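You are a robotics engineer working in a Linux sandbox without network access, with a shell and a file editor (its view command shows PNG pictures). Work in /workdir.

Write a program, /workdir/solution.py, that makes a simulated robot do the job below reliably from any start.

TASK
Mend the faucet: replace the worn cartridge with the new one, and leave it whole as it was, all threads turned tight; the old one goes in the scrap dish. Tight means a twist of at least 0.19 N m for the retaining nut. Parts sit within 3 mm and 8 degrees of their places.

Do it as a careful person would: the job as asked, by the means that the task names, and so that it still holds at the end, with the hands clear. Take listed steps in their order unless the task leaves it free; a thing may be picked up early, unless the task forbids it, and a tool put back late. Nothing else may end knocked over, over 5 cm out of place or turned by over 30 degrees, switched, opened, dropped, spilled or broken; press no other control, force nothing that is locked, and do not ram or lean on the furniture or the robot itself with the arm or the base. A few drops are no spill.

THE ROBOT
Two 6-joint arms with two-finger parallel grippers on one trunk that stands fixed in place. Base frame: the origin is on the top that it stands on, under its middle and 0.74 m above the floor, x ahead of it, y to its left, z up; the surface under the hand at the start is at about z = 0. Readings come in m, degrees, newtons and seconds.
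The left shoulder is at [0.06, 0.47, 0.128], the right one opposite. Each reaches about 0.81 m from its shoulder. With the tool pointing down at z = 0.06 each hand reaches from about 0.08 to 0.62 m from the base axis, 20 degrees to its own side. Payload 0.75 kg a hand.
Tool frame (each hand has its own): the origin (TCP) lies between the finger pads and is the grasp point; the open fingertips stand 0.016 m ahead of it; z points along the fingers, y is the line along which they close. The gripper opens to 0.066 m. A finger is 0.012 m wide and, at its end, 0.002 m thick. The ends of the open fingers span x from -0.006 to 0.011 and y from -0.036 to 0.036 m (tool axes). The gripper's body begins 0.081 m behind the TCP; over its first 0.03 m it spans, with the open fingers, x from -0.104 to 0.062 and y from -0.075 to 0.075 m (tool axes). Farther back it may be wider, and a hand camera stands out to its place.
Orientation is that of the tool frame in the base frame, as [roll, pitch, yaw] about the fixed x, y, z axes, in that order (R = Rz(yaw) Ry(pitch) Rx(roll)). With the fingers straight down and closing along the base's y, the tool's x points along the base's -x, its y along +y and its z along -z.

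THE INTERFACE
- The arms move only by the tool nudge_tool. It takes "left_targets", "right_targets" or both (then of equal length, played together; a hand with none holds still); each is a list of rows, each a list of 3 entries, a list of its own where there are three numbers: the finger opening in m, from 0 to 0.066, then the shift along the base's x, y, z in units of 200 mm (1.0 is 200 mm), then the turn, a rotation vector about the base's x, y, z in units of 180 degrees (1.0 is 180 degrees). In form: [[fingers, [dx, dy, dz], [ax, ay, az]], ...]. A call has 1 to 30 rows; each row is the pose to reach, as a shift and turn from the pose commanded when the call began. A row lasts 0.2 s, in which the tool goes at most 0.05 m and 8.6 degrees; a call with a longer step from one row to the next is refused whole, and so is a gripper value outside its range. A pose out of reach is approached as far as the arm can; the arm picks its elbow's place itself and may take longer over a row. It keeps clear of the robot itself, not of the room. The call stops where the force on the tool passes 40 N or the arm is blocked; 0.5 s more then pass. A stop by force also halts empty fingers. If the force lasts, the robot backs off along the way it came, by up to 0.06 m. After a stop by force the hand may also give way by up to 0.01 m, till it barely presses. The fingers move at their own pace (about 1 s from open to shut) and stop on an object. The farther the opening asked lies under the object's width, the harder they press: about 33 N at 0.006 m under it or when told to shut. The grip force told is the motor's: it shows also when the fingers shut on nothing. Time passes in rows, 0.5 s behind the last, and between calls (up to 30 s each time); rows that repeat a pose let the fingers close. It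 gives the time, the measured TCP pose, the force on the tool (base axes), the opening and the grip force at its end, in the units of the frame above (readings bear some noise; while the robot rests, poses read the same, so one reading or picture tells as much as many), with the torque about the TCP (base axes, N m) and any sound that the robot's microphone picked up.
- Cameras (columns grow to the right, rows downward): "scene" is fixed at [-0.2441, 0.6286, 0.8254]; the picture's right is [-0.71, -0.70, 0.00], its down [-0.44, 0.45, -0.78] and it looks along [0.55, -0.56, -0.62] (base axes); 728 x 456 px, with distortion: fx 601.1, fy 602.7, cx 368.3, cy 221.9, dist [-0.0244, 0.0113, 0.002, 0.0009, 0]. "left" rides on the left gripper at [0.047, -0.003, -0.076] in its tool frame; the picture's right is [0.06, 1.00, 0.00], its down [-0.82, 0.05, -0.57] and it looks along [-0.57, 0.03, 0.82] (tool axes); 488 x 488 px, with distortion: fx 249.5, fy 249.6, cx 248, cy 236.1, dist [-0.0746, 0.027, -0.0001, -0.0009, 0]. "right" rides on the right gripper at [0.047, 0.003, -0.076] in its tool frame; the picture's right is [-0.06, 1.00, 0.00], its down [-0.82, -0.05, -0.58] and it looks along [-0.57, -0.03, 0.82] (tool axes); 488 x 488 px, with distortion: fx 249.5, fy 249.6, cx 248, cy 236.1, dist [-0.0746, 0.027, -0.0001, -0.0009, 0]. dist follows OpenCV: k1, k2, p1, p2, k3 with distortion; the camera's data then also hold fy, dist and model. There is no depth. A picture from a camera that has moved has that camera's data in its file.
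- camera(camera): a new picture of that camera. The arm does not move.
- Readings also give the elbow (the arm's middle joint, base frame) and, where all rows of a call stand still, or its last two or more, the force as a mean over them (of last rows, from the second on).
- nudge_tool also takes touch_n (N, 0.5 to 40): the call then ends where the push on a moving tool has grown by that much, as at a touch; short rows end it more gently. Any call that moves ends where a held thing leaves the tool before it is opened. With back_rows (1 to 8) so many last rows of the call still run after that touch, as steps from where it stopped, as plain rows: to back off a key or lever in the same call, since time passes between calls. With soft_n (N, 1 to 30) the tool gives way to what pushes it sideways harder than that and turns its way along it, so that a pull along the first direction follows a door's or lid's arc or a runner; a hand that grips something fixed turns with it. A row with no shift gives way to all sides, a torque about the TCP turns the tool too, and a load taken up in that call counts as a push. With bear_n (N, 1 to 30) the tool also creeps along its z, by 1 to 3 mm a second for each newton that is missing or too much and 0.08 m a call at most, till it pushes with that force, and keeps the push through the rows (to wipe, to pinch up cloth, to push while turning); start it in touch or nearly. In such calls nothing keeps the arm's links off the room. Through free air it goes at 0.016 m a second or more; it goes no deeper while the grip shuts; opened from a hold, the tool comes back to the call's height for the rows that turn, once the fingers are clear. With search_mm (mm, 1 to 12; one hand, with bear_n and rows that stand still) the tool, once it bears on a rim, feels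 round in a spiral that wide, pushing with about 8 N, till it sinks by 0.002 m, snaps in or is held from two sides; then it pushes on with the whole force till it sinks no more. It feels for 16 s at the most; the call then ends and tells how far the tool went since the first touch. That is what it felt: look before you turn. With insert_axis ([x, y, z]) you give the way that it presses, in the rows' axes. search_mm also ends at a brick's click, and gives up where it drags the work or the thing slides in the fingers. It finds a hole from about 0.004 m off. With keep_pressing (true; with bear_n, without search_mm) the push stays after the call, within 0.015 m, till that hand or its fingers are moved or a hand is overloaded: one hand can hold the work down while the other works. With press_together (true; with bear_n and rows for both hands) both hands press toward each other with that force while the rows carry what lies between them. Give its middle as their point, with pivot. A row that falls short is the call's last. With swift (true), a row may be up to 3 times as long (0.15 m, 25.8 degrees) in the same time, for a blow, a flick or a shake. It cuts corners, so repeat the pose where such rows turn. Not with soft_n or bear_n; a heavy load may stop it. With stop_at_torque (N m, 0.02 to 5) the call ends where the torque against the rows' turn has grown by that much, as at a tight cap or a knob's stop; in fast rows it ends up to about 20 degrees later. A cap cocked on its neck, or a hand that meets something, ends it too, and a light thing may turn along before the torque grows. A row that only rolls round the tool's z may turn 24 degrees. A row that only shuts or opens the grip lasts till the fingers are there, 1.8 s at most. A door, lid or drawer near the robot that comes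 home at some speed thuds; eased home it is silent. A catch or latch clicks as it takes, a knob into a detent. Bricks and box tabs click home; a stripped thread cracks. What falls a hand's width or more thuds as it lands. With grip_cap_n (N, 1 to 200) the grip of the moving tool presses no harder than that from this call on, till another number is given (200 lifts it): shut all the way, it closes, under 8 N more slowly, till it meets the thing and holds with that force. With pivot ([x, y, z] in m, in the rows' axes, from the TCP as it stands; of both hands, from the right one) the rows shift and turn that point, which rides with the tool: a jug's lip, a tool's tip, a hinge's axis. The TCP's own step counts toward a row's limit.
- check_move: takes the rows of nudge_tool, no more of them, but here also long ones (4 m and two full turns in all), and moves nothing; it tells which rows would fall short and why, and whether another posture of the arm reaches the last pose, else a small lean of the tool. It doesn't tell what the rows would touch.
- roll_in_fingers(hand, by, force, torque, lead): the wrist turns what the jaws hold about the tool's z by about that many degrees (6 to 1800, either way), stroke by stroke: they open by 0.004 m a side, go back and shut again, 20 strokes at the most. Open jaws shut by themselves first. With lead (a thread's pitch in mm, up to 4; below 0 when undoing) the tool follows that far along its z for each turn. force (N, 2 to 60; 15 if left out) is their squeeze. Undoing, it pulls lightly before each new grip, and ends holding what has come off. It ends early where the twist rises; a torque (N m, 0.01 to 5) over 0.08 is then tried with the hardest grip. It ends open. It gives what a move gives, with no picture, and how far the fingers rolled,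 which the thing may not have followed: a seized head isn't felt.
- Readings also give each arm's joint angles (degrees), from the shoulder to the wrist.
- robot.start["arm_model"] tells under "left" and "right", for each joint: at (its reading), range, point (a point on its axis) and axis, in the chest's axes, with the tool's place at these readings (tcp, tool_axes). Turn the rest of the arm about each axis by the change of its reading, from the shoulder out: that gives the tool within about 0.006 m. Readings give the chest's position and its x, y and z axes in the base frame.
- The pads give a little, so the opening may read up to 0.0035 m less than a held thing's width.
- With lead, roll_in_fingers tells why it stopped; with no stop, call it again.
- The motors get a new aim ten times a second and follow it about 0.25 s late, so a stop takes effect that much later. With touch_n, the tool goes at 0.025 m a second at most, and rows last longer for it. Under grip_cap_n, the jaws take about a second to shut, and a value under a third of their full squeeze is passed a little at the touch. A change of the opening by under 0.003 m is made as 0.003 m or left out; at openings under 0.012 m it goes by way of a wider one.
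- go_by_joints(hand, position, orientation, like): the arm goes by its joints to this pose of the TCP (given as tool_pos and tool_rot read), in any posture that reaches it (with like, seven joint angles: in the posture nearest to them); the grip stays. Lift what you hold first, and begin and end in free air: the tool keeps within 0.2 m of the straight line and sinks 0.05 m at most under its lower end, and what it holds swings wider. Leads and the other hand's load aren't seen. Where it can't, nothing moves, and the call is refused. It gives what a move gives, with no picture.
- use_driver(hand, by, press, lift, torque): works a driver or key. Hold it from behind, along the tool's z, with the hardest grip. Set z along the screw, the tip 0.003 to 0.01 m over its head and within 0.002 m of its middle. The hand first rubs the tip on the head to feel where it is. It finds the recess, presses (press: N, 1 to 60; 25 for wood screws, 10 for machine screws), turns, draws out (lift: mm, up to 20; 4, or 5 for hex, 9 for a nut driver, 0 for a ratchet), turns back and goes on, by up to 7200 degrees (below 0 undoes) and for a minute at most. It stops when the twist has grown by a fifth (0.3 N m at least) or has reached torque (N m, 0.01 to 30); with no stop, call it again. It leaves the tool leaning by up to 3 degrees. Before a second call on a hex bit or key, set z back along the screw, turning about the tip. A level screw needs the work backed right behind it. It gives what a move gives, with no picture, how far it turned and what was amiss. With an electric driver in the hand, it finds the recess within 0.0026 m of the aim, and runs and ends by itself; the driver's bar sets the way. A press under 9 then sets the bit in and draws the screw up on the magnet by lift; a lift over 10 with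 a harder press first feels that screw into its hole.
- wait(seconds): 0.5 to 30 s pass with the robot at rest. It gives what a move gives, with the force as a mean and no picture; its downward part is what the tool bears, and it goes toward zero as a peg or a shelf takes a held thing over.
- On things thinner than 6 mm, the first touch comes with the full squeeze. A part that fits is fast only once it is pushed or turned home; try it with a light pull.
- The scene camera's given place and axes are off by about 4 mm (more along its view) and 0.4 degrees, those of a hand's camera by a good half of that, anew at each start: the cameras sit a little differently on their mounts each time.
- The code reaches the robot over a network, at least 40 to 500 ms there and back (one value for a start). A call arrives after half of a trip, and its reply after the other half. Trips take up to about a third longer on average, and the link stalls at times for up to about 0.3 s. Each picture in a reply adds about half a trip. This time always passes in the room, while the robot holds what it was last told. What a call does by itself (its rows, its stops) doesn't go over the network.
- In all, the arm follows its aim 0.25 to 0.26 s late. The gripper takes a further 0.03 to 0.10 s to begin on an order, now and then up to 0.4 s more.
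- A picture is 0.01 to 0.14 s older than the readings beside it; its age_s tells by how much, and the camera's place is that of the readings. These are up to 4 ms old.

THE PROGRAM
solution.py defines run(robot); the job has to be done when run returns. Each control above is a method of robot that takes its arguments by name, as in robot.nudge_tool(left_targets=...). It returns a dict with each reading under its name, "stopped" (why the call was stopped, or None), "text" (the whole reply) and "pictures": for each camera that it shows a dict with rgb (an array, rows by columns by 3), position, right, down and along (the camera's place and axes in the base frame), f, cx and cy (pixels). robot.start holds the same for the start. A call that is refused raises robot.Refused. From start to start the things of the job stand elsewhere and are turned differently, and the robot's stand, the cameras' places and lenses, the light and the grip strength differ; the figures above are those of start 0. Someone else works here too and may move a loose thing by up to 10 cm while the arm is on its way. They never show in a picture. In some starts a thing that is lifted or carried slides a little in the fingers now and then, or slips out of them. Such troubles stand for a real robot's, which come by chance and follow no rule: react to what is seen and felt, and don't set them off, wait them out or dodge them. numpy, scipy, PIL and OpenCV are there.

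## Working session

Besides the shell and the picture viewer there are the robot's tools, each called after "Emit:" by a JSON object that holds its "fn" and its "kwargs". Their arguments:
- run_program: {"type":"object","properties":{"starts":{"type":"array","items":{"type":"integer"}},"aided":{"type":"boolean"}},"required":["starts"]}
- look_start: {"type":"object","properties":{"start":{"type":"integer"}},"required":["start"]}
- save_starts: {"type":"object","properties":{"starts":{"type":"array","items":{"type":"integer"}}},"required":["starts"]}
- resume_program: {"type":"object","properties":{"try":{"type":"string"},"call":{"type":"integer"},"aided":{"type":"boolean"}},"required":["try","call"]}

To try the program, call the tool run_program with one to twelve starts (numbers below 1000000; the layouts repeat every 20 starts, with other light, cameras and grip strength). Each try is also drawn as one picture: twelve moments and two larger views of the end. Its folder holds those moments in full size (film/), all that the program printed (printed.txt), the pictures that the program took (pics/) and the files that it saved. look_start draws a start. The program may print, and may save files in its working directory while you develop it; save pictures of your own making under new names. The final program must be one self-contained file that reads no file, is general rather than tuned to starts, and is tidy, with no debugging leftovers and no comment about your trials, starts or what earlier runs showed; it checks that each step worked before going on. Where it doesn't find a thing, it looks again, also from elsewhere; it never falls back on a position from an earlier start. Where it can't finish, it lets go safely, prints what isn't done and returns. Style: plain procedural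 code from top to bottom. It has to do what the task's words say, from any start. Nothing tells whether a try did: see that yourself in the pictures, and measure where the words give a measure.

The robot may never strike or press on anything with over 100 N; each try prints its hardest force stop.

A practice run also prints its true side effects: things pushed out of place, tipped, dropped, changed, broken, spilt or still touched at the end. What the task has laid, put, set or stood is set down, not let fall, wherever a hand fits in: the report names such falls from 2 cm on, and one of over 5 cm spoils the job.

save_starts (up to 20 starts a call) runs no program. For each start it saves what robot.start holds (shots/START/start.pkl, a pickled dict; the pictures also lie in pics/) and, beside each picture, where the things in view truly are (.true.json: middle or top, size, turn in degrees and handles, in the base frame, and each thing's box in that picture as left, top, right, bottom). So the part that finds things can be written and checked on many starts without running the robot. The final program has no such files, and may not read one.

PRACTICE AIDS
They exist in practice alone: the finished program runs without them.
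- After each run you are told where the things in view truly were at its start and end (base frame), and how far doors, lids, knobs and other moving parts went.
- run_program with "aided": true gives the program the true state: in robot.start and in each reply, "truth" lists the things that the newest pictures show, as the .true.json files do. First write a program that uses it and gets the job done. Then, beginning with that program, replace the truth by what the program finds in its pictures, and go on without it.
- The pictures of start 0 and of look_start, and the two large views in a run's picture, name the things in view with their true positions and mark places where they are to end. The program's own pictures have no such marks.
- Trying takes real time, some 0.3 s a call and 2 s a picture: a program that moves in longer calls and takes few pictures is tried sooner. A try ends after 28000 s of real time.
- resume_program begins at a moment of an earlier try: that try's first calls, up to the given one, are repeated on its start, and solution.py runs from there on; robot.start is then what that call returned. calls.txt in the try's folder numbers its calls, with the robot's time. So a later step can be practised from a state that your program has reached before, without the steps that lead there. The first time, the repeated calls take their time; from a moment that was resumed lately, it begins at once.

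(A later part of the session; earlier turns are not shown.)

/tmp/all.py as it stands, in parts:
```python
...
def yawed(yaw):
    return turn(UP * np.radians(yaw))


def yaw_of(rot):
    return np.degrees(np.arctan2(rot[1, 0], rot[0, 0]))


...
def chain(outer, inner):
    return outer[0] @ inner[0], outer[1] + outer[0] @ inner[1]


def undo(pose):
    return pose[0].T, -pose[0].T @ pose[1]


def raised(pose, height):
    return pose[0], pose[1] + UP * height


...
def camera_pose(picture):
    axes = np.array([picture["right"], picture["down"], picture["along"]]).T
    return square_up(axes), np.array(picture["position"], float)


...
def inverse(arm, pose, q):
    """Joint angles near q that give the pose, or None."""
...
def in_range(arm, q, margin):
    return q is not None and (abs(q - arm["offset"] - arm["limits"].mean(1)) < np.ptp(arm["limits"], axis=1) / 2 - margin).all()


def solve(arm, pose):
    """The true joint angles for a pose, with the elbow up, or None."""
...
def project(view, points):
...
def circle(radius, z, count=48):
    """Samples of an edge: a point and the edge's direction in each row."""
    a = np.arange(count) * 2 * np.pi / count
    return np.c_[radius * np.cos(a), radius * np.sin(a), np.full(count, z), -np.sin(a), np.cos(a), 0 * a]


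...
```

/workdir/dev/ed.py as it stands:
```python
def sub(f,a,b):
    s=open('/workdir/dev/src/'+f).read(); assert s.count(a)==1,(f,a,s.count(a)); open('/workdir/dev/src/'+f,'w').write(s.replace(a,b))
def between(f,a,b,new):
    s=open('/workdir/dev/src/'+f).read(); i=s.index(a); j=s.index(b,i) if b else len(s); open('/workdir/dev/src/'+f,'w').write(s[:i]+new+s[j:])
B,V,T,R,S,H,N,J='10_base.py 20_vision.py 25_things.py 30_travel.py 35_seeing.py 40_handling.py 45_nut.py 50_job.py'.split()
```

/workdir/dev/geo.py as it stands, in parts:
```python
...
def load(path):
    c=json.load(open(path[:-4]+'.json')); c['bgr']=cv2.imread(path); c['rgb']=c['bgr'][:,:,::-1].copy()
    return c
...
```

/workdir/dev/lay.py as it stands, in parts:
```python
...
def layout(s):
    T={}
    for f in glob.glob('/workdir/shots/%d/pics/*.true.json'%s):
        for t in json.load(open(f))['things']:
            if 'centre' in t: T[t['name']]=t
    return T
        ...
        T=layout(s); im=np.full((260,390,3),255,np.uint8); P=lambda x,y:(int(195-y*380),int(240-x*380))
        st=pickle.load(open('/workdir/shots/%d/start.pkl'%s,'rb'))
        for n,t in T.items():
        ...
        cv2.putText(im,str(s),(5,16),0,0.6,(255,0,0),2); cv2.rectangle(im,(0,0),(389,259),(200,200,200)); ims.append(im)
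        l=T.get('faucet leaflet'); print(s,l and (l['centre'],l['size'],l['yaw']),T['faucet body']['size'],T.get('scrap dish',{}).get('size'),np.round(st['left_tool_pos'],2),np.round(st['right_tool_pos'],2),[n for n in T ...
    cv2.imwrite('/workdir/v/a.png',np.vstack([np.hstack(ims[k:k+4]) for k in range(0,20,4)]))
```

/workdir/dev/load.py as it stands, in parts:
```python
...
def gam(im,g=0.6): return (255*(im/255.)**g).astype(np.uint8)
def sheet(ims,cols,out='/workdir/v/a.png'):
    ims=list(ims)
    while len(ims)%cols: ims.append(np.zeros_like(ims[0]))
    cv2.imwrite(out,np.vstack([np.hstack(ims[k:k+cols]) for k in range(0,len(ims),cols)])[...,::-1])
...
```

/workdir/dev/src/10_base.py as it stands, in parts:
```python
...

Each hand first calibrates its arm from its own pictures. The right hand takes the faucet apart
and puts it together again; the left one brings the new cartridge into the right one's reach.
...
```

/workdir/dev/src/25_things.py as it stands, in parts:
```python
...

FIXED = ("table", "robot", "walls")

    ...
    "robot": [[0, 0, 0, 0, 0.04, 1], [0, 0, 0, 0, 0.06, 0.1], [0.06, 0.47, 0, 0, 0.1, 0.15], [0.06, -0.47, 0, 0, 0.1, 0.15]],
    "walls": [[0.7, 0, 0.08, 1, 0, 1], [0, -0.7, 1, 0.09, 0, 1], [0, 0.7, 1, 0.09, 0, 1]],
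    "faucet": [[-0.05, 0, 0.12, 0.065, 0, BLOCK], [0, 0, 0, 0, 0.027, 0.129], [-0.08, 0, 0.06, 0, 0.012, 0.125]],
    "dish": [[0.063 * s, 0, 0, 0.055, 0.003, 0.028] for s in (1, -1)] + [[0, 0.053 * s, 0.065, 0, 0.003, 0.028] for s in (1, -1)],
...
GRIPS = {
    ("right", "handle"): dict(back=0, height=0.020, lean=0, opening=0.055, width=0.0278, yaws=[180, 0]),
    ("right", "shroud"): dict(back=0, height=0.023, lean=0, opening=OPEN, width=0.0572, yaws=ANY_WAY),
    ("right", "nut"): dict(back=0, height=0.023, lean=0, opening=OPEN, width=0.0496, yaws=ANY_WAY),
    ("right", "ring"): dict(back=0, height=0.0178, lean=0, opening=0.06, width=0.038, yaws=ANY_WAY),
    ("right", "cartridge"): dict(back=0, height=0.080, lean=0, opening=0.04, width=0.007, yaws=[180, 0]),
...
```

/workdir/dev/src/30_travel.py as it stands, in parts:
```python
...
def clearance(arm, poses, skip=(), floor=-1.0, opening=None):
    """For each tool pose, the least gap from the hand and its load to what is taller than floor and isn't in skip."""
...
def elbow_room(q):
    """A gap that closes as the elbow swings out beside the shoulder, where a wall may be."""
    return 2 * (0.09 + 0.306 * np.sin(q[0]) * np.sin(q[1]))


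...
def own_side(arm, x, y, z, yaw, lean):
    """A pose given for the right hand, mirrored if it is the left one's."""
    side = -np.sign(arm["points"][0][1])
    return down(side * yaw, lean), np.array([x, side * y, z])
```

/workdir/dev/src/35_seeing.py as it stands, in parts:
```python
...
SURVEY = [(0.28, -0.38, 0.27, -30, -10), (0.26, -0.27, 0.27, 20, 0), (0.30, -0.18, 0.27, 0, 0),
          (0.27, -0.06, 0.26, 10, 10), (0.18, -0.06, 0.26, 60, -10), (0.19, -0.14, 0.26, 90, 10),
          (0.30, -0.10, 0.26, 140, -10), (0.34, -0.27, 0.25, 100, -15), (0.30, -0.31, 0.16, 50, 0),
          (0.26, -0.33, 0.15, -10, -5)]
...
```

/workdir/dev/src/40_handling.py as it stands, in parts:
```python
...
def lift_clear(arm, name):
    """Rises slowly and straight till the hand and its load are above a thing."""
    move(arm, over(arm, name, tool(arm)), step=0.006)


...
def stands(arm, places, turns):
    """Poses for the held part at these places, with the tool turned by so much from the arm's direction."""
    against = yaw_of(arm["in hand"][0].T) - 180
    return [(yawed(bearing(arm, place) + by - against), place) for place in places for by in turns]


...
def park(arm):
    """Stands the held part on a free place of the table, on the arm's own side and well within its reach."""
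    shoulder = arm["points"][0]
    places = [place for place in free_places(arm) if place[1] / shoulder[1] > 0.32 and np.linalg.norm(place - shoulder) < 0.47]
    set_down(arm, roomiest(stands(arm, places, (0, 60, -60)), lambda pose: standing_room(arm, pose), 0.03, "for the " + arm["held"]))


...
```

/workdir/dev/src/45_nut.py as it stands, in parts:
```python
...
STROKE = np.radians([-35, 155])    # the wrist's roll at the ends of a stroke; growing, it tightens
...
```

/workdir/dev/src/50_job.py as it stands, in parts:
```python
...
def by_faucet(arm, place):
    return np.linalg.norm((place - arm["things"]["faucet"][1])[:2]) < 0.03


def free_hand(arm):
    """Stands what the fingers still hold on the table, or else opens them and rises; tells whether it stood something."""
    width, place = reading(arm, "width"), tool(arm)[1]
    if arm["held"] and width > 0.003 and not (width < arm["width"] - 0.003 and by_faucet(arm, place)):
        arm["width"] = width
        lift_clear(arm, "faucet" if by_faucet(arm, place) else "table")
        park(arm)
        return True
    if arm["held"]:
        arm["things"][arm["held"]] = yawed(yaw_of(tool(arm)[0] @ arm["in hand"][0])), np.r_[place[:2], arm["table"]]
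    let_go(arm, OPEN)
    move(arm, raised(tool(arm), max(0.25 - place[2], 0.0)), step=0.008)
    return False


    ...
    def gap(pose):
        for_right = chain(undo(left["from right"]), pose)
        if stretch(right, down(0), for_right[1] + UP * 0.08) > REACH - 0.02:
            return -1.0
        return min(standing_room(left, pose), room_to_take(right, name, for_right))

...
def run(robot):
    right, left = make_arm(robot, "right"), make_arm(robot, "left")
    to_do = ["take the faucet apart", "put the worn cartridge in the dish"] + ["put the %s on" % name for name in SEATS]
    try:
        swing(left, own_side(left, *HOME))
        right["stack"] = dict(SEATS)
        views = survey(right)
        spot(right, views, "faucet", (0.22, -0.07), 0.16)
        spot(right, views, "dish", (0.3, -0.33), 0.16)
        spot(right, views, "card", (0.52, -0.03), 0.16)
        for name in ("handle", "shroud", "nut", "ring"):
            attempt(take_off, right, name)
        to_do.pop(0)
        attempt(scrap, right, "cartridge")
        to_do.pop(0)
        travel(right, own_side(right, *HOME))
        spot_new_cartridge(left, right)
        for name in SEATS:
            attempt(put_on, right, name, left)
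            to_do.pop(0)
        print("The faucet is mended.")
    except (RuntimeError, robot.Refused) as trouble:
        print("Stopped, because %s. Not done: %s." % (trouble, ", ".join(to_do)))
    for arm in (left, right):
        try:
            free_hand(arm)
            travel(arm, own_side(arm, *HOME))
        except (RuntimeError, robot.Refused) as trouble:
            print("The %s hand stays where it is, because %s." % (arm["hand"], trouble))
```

View /workdir/runs/031_start115/film.png

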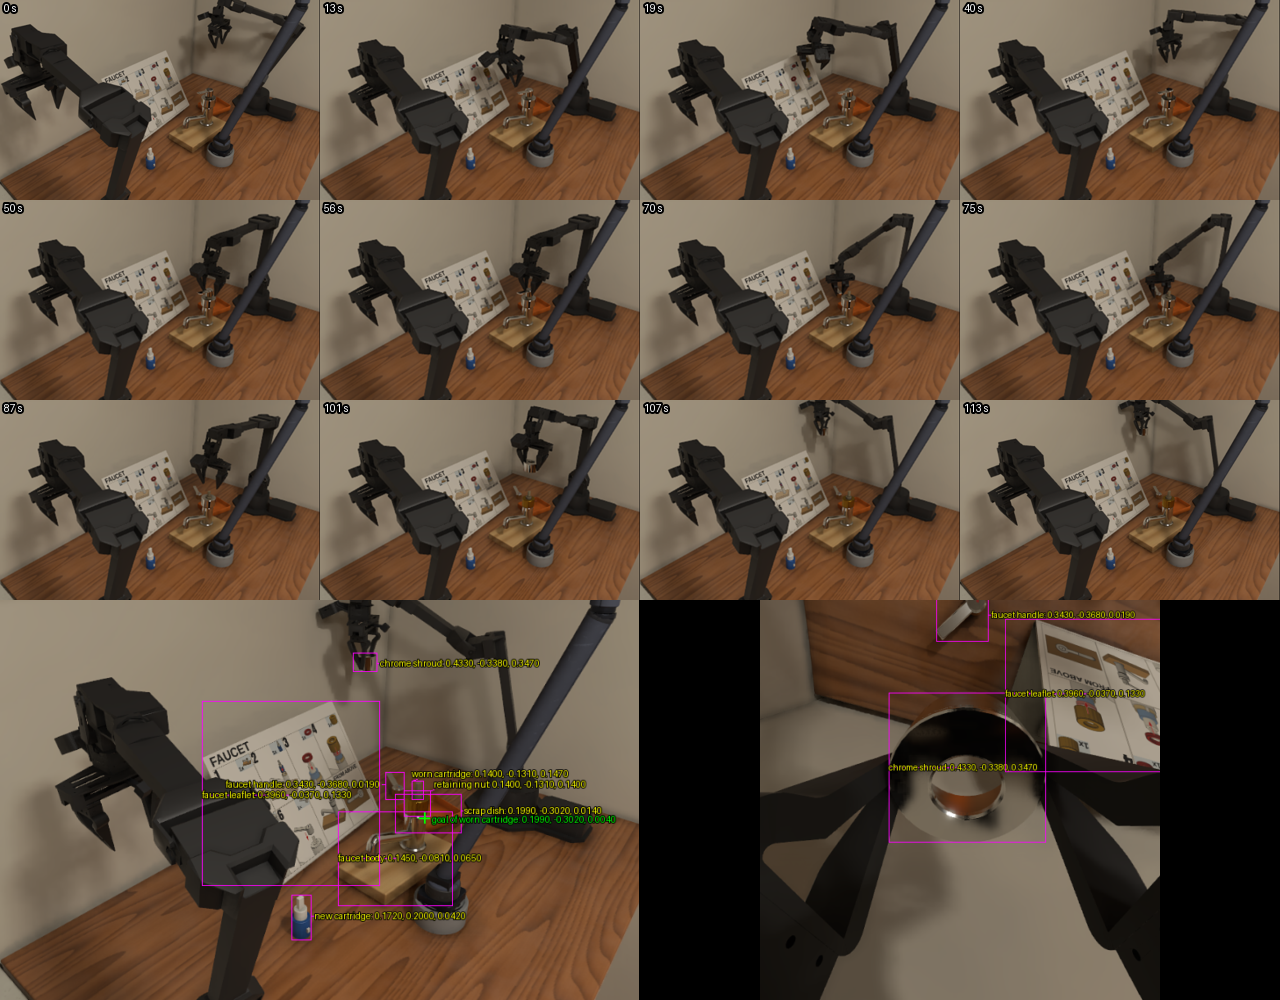

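```bash
cd /workdir/dev; python lay.py | cut -c1-220; ls ../shots/15/pics; cat ../shots/15/pics/*scene.true.json | head -c 2500
```

```text
0 None [0.24, 0.13, 0.129] [0.13, 0.11, 0.028] [0.4  0.47 0.28] [ 0.36 -0.44  0.28] []
1 None [0.24, 0.13, 0.129] [0.13, 0.11, 0.028] [0.3  0.47 0.32] [ 0.3  -0.36  0.35] ['worn cartridge']
2 None [0.24, 0.13, 0.129] [0.13, 0.11, 0.028] [0.3  0.47 0.32] [ 0.27 -0.39  0.33] ['worn cartridge']
3 ([0.6, -0.022, 0.133], [0.42, 0.193, 0.265], -91.0) [0.24, 0.13, 0.129] [0.13, 0.11, 0.028] [0.28 0.06 0.28] [ 0.3  -0.19  0.28] ['worn cartridge']
4 ([0.515, -0.004, 0.133], [0.42, 0.193, 0.265], -88.0) [0.24, 0.13, 0.129] [0.13, 0.11, 0.028] [0.29 0.04 0.28] [ 0.31 -0.18  0.28] ['worn cartridge']
5 ([0.49, -0.059, 0.133], [0.42, 0.193, 0.265], -95.0) [0.24, 0.13, 0.129] [0.13, 0.11, 0.028] [0.4  0.47 0.28] [ 0.3  -0.38  0.29] []
6 None [0.24, 0.13, 0.129] [0.13, 0.11, 0.028] [0.3  0.47 0.32] [ 0.31 -0.42  0.34] []
7 ([0.505, -0.026, 0.133], [0.42, 0.193, 0.265], -86.0) [0.24, 0.13, 0.129] [0.13, 0.11, 0.028] [0.4  0.47 0.28] [ 0.29 -0.21  0.28] ['worn cartridge']
8 ([0.483, 0.001, 0.133], [0.42, 0.193, 0.265], -80.0) [0.24, 0.13, 0.129] [0.13, 0.11, 0.028] [0.4  0.47 0.28] [ 0.32 -0.27  0.28] ['worn cartridge']
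9 None [0.24, 0.13, 0.129] [0.13, 0.11, 0.028] [0.4  0.47 0.28] [ 0.31 -0.47  0.28] ['worn cartridge']
10 ([0.485, -0.092, 0.133], [0.42, 0.193, 0.265], -97.0) [0.24, 0.13, 0.129] [0.13, 0.11, 0.028] [0.4  0.47 0.28] [ 0.25 -0.37  0.28] []
11 ([0.499, -0.075, 0.133], [0.42, 0.193, 0.265], -88.0) [0.24, 0.13, 0.129] [0.13, 0.11, 0.028] [0.3  0.47 0.32] [ 0.3  -0.37  0.34] ['worn cartridge']
12 None [0.24, 0.13, 0.129] [0.13, 0.11, 0.028] [0.4  0.47 0.3 ] [ 0.31 -0.36  0.31] ['worn cartridge']
13 ([0.496, -0.04, 0.133], [0.42, 0.193, 0.265], -93.0) [0.24, 0.13, 0.129] [0.13, 0.11, 0.028] [0.4  0.47 0.28] [ 0.29 -0.21  0.28] ['worn cartridge']
14 None [0.24, 0.13, 0.129] [0.13, 0.11, 0.028] [0.4  0.47 0.28] [ 0.36 -0.48  0.28] ['worn cartridge']
15 None [0.24, 0.13, 0.129] [0.13, 0.11, 0.028] [0.3  0.47 0.32] [ 0.33 -0.49  0.35] ['worn cartridge']
16 None [0.24, 0.13, 0.129] [0.13, 0.11, 0.028] [0.3  0.47 0.32] [ 0.28 -0.4   0.38] []
17 ([0.487, -0.018, 0.133], [0.42, 0.193, 0.265], -88.0) [0.24, 0.13, 0.129] [0.13, 0.11, 0.028] [0.27 0.1  0.28] [ 0.29 -0.2   0.32] []
18 ([0.448, -0.064, 0.133], [0.42, 0.193, 0.265], -90.0) [0.24, 0.13, 0.129] [0.13, 0.11, 0.028] [0.4  0.47 0.28] [ 0.34 -0.4   0.28] ['worn cartridge']
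19 None [0.24, 0.13, 0.129] [0.13, 0.11, 0.028] [0.4  0.47 0.28] [ 0.32 -0.43  0.28] ['worn cartridge']
000_left.json
000_left.png
000_left.true.json
000_right.json
000_right.png
000_right.true.json
000_scene.json
000_scene.png
000_scene.true.json
{"time_s": 0.0, "things": [{"name": "faucet body", "centre": [0.145, -0.081, 0.065], "size": [0.24, 0.13, 0.129], "yaw": -96.0, "tilt": 0, "foot_top_z": [0.0, 0.129], "box": [377, 260, 503, 368]}, {"name": "new cartridge", "centre": [0.172, 0.2, 0.042], "size": [0.035, 0.042, 0.084], "yaw": -95.0, "tilt": 0, "foot_top_z": [0.0, 0.084], "box": [329, 377, 350, 415]}, {"name": "chrome shroud", "centre": [0.14, -0.131, 0.143], "size": [0.059, 0.059, 0.034], "yaw": -96.0, "tilt": 0, "foot_top_z": [0.126, 0.16], "box": [447, 236, 481, 269]}, {"name": "faucet handle", "centre": [0.143, -0.102, 0.189], "size": [0.09, 0.032, 0.039], "yaw": -96.0, "tilt": 0, "foot_top_z": [0.169, 0.208], "box": [439, 225, 476, 250]}, {"name": "worn cartridge", "centre": [0.14, -0.131, 0.147], "size": [0.035, 0.042, 0.084], "yaw": -96.0, "tilt": 0, "foot_top_z": [0.105, 0.189], "box": [457, 244, 471, 250]}, {"name": "scrap dish", "centre": [0.199, -0.302, 0.014], "size": [0.13, 0.11, 0.028], "yaw": -109.0, "tilt": 0, "foot_top_z": [0.0, 0.028], "box": [438, 209, 511, 259]}]}
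```

View /workdir/v/a.png

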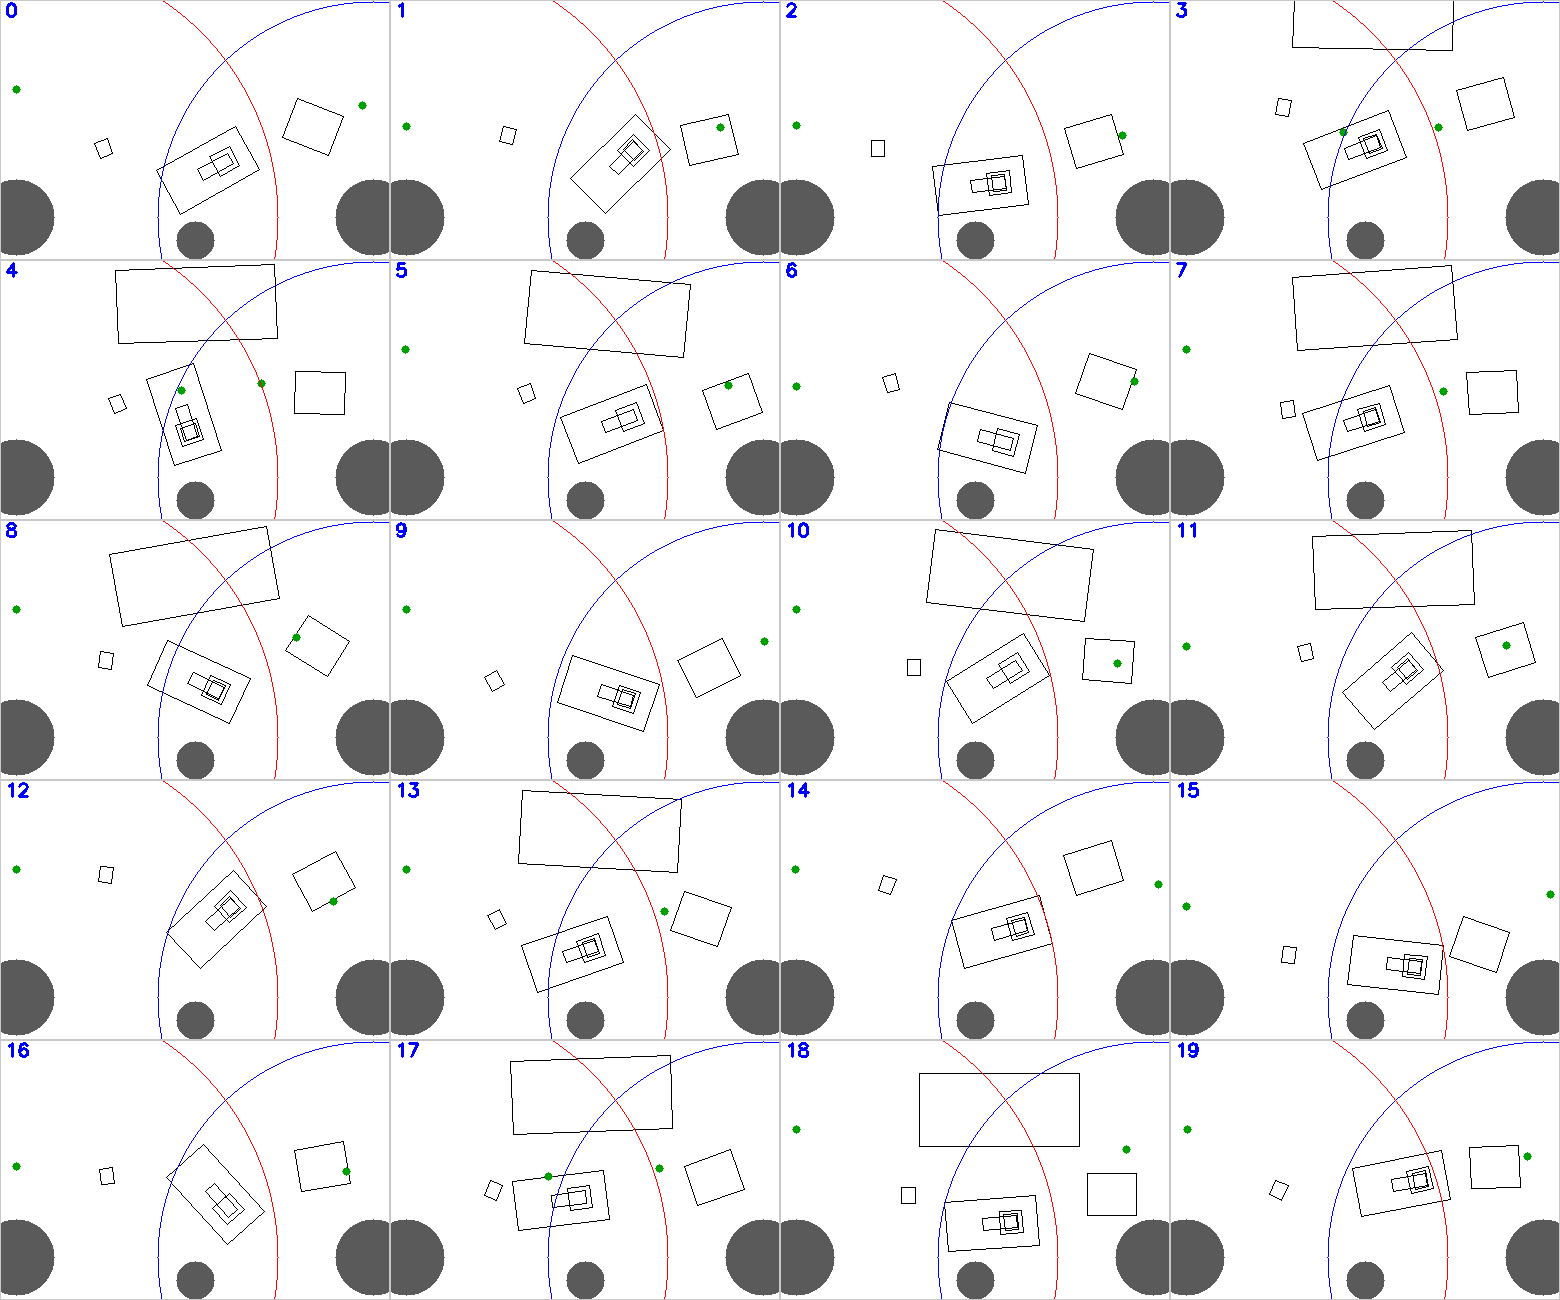

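```bash
cd /workdir/dev; cat > walls.py <<'E'
from load import *
from lay import layout
ims=[]
for s in range(20):
    st=pickle.load(open('/workdir/shots/%d/start.pkl'%s,'rb')); p=st['pictures']['scene']
    v=dict(rgb=p['rgb'],dist=np.array(p.get('dist',np.zeros(5)),float),lens=np.array([[p['f'],0,p['cx']],[0,p.get('fy',p['f']),p['cy']],[0,0,1]])); v['rot'],v['pos']=camera_pose(p)
    X,Y=np.meshgrid(np.arange(0.9,-0.1,-0.004),np.arange(0.7,-0.9,-0.004),indexing='ij')
    uv=project(v,np.stack([X,Y,0*X],-1)).astype(np.float32); im=gam(cv2.remap(v['rgb'],uv[...,0],uv[...,1],cv2.INTER_LINEAR),0.7)
    P=lambda x,y:(int((0.7-y)/0.004),int((0.9-x)/0.004))
    for x in (0.5,0.6,0.7): 
        for y in np.arange(-0.9,0.71,0.1): cv2.circle(im,P(x,y),1,(0,255,0),-1)
    for x in np.arange(0,0.5,0.1):
        for y in (-0.6,-0.7,-0.8): cv2.circle(im,P(x,y),1,(0,255,255),-1)
    l=layout(s).get('faucet leaflet')
    cv2.putText(im,'%d %s'%(s,l['centre'][0] if l else ''),(5,16),0,0.6,(255,255,0),2); ims.append(im)
sheet(ims,4)
E
python walls.py
```

```text
(no output)
```

View /workdir/v/a.png

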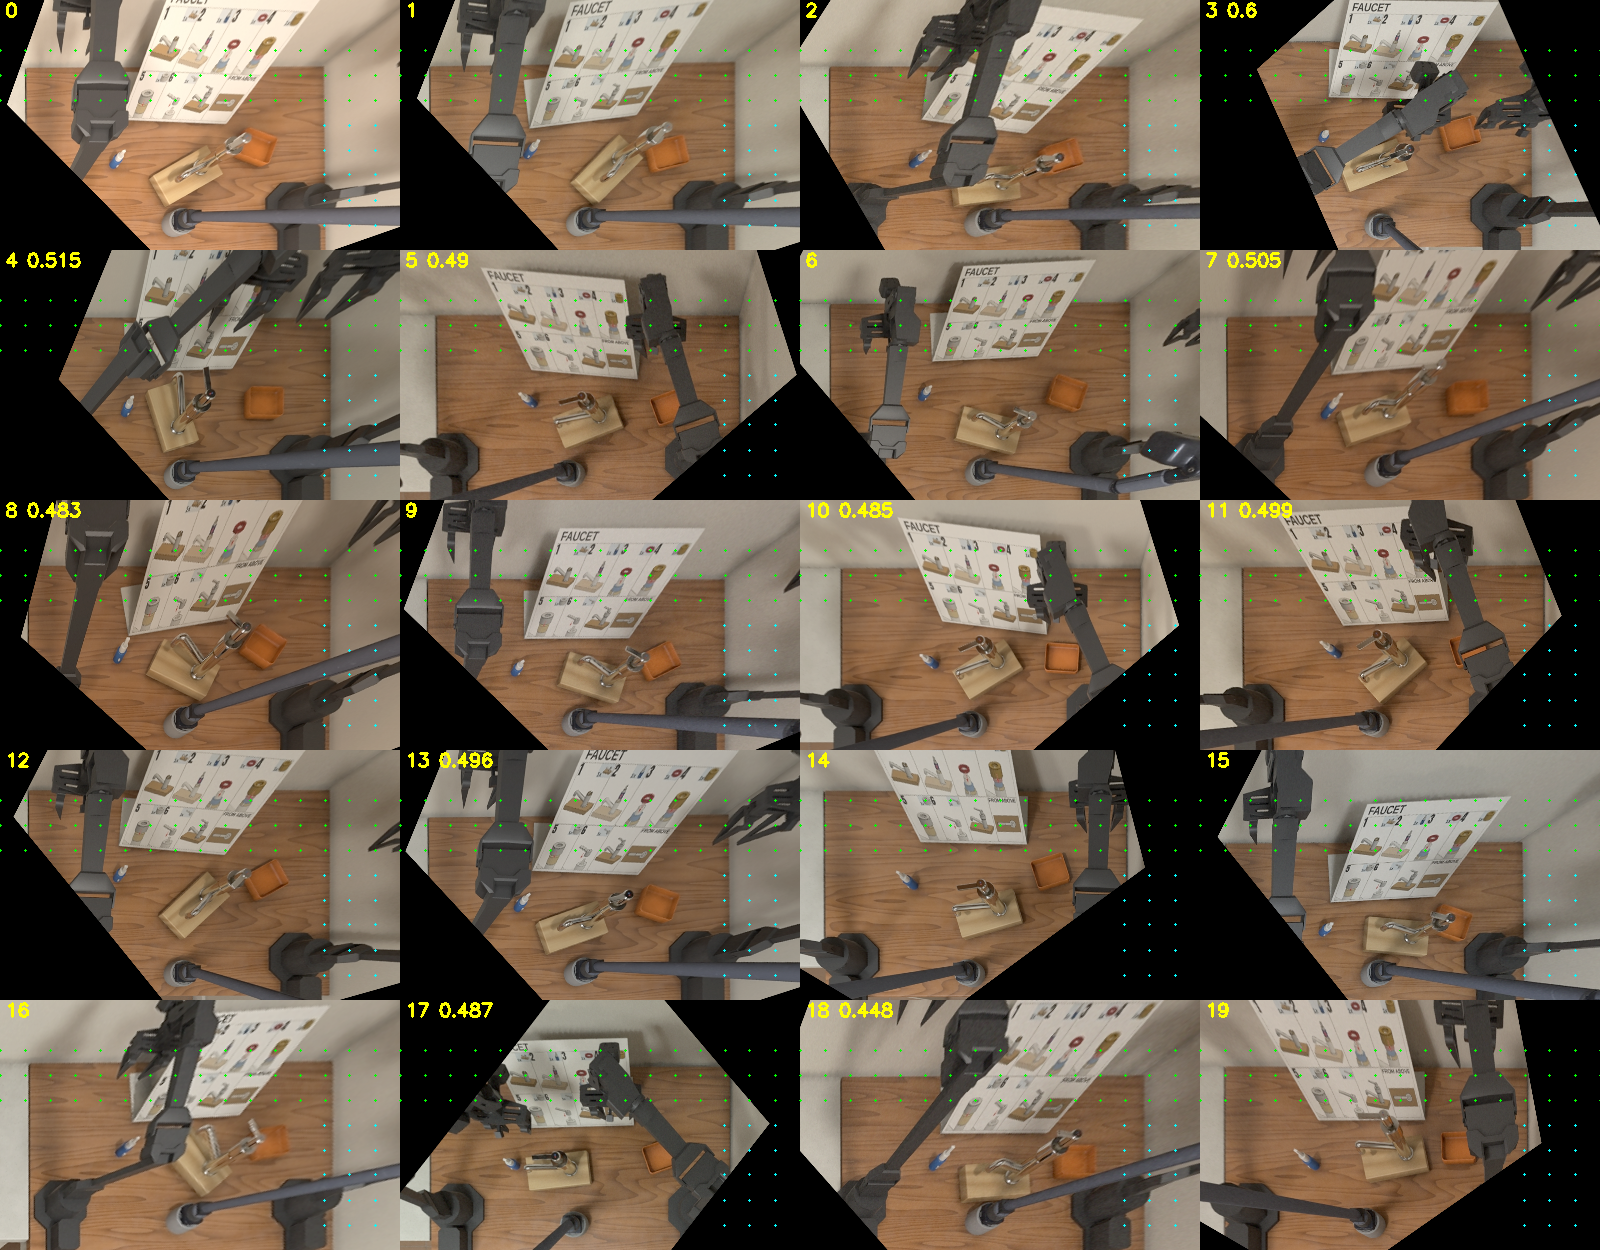

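```bash
cd /workdir/dev; python - <<'E'
from ed import *
sub(T,'FIXED = ("table", "robot", "walls")','FIXED = ("table", "robot", "side walls")')
sub(T,'''    "walls": [[0.7, 0, 0.08, 1, 0, 1], [0, -0.7, 1, 0.09, 0, 1], [0, 0.7, 1, 0.09, 0, 1]],
''','''    "side walls": [[0, -0.7, 1, 0.1, 0, 1], [0, 0.7, 1, 0.1, 0, 1]],
    "wall behind the card": [[0.51, 0, 0.4, 1, 0, 1]],
''')
sub(J,'''        spot(right, views, "card", (0.52, -0.03), 0.16)
''','''        spot(right, views, "card", (0.5, -0.03), 0.16)
        right["things"]["wall behind the card"] = np.eye(3), right["things"]["card"][1]
''')
sub(J,'''        lift_clear(arm, "faucet" if by_faucet(arm, place) else "table")
        park(arm)''','''        if place[2] < 0.24:
            lift_clear(arm, "faucet" if by_faucet(arm, place) else "table")
        park(arm)''')
E
grep -h "faucet leaflet" ../runs/0[23]*/log.txt | grep " F " | awk '{print $5,$6,$8}' | sort | uniq -c
cat > plansim.py <<'E'
"""Runs the planning alone, on a robot without faults, over real and shaken layouts."""
import sys,glob,pickle,time,traceback,numpy as np,cv2
from lay import layout
G={}
for f in sorted(glob.glob('/workdir/dev/src/*.py')): exec(compile(open(f).read(),f,'exec'),G)
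globals().update({k:v for k,v in G.items() if k[0]!='_'})
np.set_printoptions(precision=0,suppress=True,linewidth=200)
CARD={0:(0.51,-0.015,-92),1:(0.51,-0.04,-81),2:(0.49,-0.02,-97),6:(0.56,-0.04,-89),9:(0.445,-0.01,-90),12:(0.6,0.0,-94),14:(0.62,0,-91),15:(0.396,-0.037,-87),16:(0.52,-0.03,-88),19:(0.53,-0.01,-93)}
def world(s,k):
    T=layout(s); P=lambda t:[*t['centre'][:2],t['yaw']]
    base=dict(faucet=P(T['faucet body']),dish=P(T['scrap dish']),cartridge=P(T['new cartridge']),card=P(T['faucet leaflet']) if 'faucet leaflet' in T else list(CARD[s]))
    rng=np.random.default_rng(1000*k+s)
    while True:
        W={}
        for n,(x,y,a) in base.items():
            if k: x+=rng.uniform(-.03,.03); y+=rng.uniform(-.03,.03); a+=rng.uniform(-1,1)*(5 if n=='card' else 25)
            W[n]=[yawed(a),np.array([x,y,0.])]
        def poly(n,hx,hy): return cv2.convexHull((np.array([[hx,hy,0],[-hx,hy,0],[-hx,-hy,0],[hx,-hy,0]])@W[n][0].T+W[n][1])[:,:2].astype(np.float32))
        ps=[poly('faucet',.128,.073),poly('dish',.07,.06),poly('cartridge',.04,.04),poly('card',.22,.10),np.array([[.05,.06],[-.05,.06],[-.05,-.06],[.05,-.06]],np.float32),np.array([[.16,-.39],[0,-.39],[0,-.55],[.16,-.55]],np.float32)]
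        if not k or all(cv2.intersectConvexConvex(a,b)[0]==0 for i,a in enumerate(ps) for b in ps[:i]): break
    W['faucet'][1]=W['faucet'][1]+W['faucet'][0]@[.05,0,0]
    return {n:tuple(p) for n,p in W.items()}
class Robot:
    class Refused(Exception): pass
def trial(s,k,loud=False):
    W=world(s,k); rb=Robot(); rb.start=pickle.load(open('/workdir/shots/%d/start.pkl'%s,'rb')); out=[]; info=dict(worst=(1,''),parks=[],arms={})
    def play(arm,path,free=True,push=0,hold=0,**o):
        if not all(in_range(arm,q,0.06) for q in path): raise RuntimeError('out of reach')
        arm['q']=path[-1]-arm['offset']; return True
    def fingers(arm,o):
        arm['opening']=o; arm['reply']=dict(arm['reply'],**{arm['hand']+'_width':o}); return o
    def shut_on(arm,name): arm['width']=fingers(arm,GRIPS[arm['hand'],name]['width']); arm['opening']=0
    def survey(arm):
        info['arms'][arm['hand']]=arm
        for p in SURVEY: G['swing'](arm,own_side(arm,*p))
        for n in FIXED: arm['things'][n]=np.eye(3),np.zeros(3)
    def spot(arm,views,name,*a): arm['things'][name]=W[name]
    def roomiest(options,gap,enough,what,f=globals()['roomiest']):
        r=f(options,gap,enough,what); g=gap(r); info['worst']=min(info['worst'],(g,what))
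        if loud: print(what,'%.0f'%(1000*g),1000*r[1],'%.0f'%yaw_of(r[0]))
        return r
    def lower(arm,pose,press): G['move'](arm,chain(pose,undo(arm['in hand']))); return 0
    def hand_over(*a,f=globals()['hand_over']): out.append('ho'); return f(*a)
    G.update(play=play,fingers=fingers,shut_on=shut_on,survey=survey,spot=spot,roomiest=roomiest,lower=lower,look=lambda arm:None,sight=lambda *a:True,fit=lambda v,m,p,*a:(p,1),
             scan=lambda *a:(W['faucet'],1),settle=lambda arm,p,*a:G['move'](arm,p),snap_on=lambda a:0,print=lambda t:out.append(t),
             unscrew=lambda a:(G['regrip_nut'](a,STROKE[1]),G['roll'](a,STROKE[0])),tighten=lambda a:(G['regrip_nut'](a,STROKE[0]),G['roll'](a,1.0)),attempt=lambda step,*a:step(*a))
    t=time.time(); G['run'](rb)
    return out,info,time.time()-t
if __name__=='__main__':
    if sys.argv[1]=='one': print(trial(int(sys.argv[2]),int(sys.argv[3]),True)[0]); print({n:(1000*p[1][:2],round(yaw_of(p[0]))) for n,p in world(int(sys.argv[2]),int(sys.argv[3])).items()})
    else:
        for k in range(int(sys.argv[1]),int(sys.argv[2])):
            for s in range(20):
                out,info,t=trial(s,k)
                if out!=['The faucet is mended.'] or info['worst'][0]<0.012 or k==0: print(s,k,' | '.join(o[:90] for o in out if 'mended' not in o),'worst %.0f'%(1000*info['worst'][0]),info['worst'][1],'%.0fs'%t,flush=True)
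E
time python plansim.py 0 1
```

```text
      1 [0.396, -0.037, -87.0
      1 [0.437, -0.009, -90.0
      2 [0.483, 0.0, -80.0
      1 [0.484, 0.002, -98.0
      1 [0.485, -0.092, -97.0
      1 [0.49, -0.059, -95.0
      1 [0.496, -0.003, -83.0
      1 [0.496, -0.04, -93.0
      2 [0.499, -0.075, -88.0
      4 [0.515, -0.004, -88.0
      1 [0.552, -0.025, -87.0
      1 [0.585, 0.012, -95.0
      1 [0.617, -0.009, -91.0
0 0  worst 22 to take the nut 11s
1 0  worst 17 for the ring 10s
2 0  worst 29 over the dish 8s
3 0  worst 24 to take the ring 6s
4 0  worst 28 to take the nut 8s
5 0  worst 14 for the ring 12s
6 0  worst 27 to take the nut 8s
7 0  worst 28 to hand the cartridge over 25s
8 0  worst 26 to hand the cartridge over 23s
9 0  worst 13 for the ring 27s
10 0  worst 17 to take the ring 12s
11 0  worst 19 for the ring 10s
12 0  worst 25 to take the ring 24s
13 0  worst 25 to take the ring 25s
14 0  worst 29 over the dish 6s
15 0 Stopped, because there is no room over the dish. Not done: put the worn cartridge in the d worst 10 for the ring 12s
16 0  worst 21 for the ring 9s
17 0  worst 27 to hand the cartridge over 24s
18 0  worst 6 over the dish 29s
19 0  worst 23 to take the ring 9s
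real	4m58.939s
user	4m55.629s
sys	0m0.173s
```

```bash
cd /workdir/dev; python plansim.py one 15 0 & python plansim.py one 18 0 > /tmp/o18; wait; cat /tmp/o18
```

```text
to take the handle 84 [ 0.  0. 20.] -0
for the handle 32 [ 320. -360.    0.] -157
to take the shroud 84 [ 0.  0. 23.] -0
for the shroud 35 [ 300. -440.    0.] -113
to take the nut 84 [ 0.  0. 23.] -0
for the nut 23 [ 400. -420.    0.] -139
to take the ring 84 [ 0.  0. 18.] -0
for the ring 10 [ 240. -420.    0.] 136
to take the cartridge 84 [ 0.  0. 80.] -0
for the cartridge 22 [ 260. -200.    0.] -127
['Stopped, because there is no room over the dish. Not done: put the worn cartridge in the dish, put the cartridge on, put the ring on, put the nut on, put the shroud on, put the handle on.']
{'faucet': (array([ 140., -131.]), -96), 'dish': (array([ 199., -302.]), -109), 'cartridge': (array([172., 200.]), -95), 'card': (array([396., -37.]), -87)}
to take the handle 73 [ 0.  0. 20.] -0
for the handle 36 [ 360. -380.    0.] -163
to take the shroud 73 [ 0.  0. 23.] -0
for the shroud 32 [ 440. -440.    0.] 125
to take the nut 73 [ 0.  0. 23.] -0
for the nut 24 [ 260. -240.    0.] -88
to take the ring 73 [ 0.  0. 18.] -0
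for the ring 15 [ 320. -440.    0.] -173
to take the cartridge 73 [ 0.  0. 80.] -0
over the dish 6 [ 224. -360.    4.] -146
over the dish 6 [ 224. -360.    4.] -146
to take the cartridge 61 [-3.  2. 64.] 150
to hand the cartridge over 29 [280.  20.   0.] -34
to take the cartridge 53 [ 0.  0. 80.] -0
to take the ring 16 [ 0.  0. 18.] -0
to take the nut 24 [ 0.  0. 23.] -0
to take the shroud 32 [ 0.  0. 23.] -0
to take the handle 36 [ 0.  0. 20.] -0
['The faucet is mended.']
{'faucet': (array([151., -95.]), -86), 'dish': (array([ 224., -360.]), -90), 'cartridge': (array([222., 175.]), -91), 'card': (array([448., -64.]), -90)}
```

```bash
cd /workdir/dev; cat > t4.py <<'E'
from plansim import *
for s in (15,18):
    def scrap(arm,name):
        G['pick'](arm,name)
        for t in (0,45,-45,90,-90,135,-135):
            pose=stands(arm,[arm['things']['dish'][1]+UP*0.004],(t,))[0]; tp=chain(pose,undo(arm['in hand']))
            q=inverse(arm,tp,np.array([np.arctan2(*(tp[1]-arm['points'][0])[1::-1]),0.2,1.4,0,1.5,np.radians(-t)]))
            qa=inverse(arm,raised(tp,0.24-tp[1][2]),q)
            names=[*arm['things']]
            print(t,np.degrees(q),np.degrees(qa),solve(arm,tp) is None,'elbow %.0f'%(1000*elbow_room(qa)),{n:int(1000*clearance(arm,[tp],[m for m in names if m!=n],0,OPEN)[0]) for n in names if clearance(arm,[tp],[m for m in names if m!=n],0,OPEN)[0]<0.04})
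        print(np.degrees(arm['limits']).T); raise RuntimeError('x')
    G['scrap']=scrap; trial(s,0)
E
python t4.py
```

```text
0 [ 50. -19. 139.  -0.  61.  -0.] [ 50. -27. 113.   0.  93.  -0.] False elbow -32 {'dish': 28}
45 [ 50. -19. 139.  -0.  61. -45.] [ 50. -27. 113.  -0.  93. -45.] False elbow -32 {'dish': 28}
-45 [ 50. -19. 139.   0.  61.  45.] [ 50. -27. 113.   0.  93.  45.] False elbow -32 {'dish': 28}
90 [ 50. -19. 139.  -0.  61. -90.] [ 50. -27. 113.  -0.  93. -90.] False elbow -32 {'dish': 28}
-90 [ 50. -19. 139.   0.  61.  90.] [ 50. -27. 113.   0.  93.  90.] False elbow -32 {'dish': 28}
135 [  50.  -19.  139.   -0.   61. -135.] [  50.  -27.  113.   -0.   93. -135.] False elbow -32 {'dish': 28}
-135 [ 50. -19. 139.   0.  61. 135.] [ 50. -27. 113.   0.  93. 135.] False elbow -32 {'dish': 28}
[[-175. -104.    2. -175. -105. -175.]
 [ 175.   70.  178.  175.  126.  175.]]
0 [ 34. -24. 142.   0.  62.  -0.] [ 34. -31. 116.   0.  94.  -0.] False elbow 6 {'robot': 36, 'dish': 28}
45 [ 34. -24. 142.  -0.  62. -45.] [ 34. -31. 116.  -0.  94. -45.] False elbow 6 {'dish': 28}
-45 [ 34. -24. 142.   0.  62.  45.] [ 34. -31. 116.   0.  94.  45.] False elbow 6 {'dish': 28}
90 [ 34. -24. 142.  -0.  62. -90.] [ 34. -31. 116.  -0.  94. -90.] False elbow 6 {'robot': 20, 'dish': 28}
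-90 [ 34. -24. 142.   0.  62.  90.] [ 34. -31. 116.   0.  94.  90.] False elbow 6 {'robot': 20, 'dish': 28}
135 [  34.  -24.  142.   -0.   62. -135.] [  34.  -31.  116.   -0.   94. -135.] False elbow 6 {'robot': 33, 'dish': 28}
-135 [ 34. -24. 142.   0.  62. 135.] [ 34. -31. 116.   0.  94. 135.] False elbow 6 {'robot': 33, 'dish': 28}
[[-175. -104.    2. -175. -105. -175.]
 [ 175.   70.  178.  175.  126.  175.]]
```

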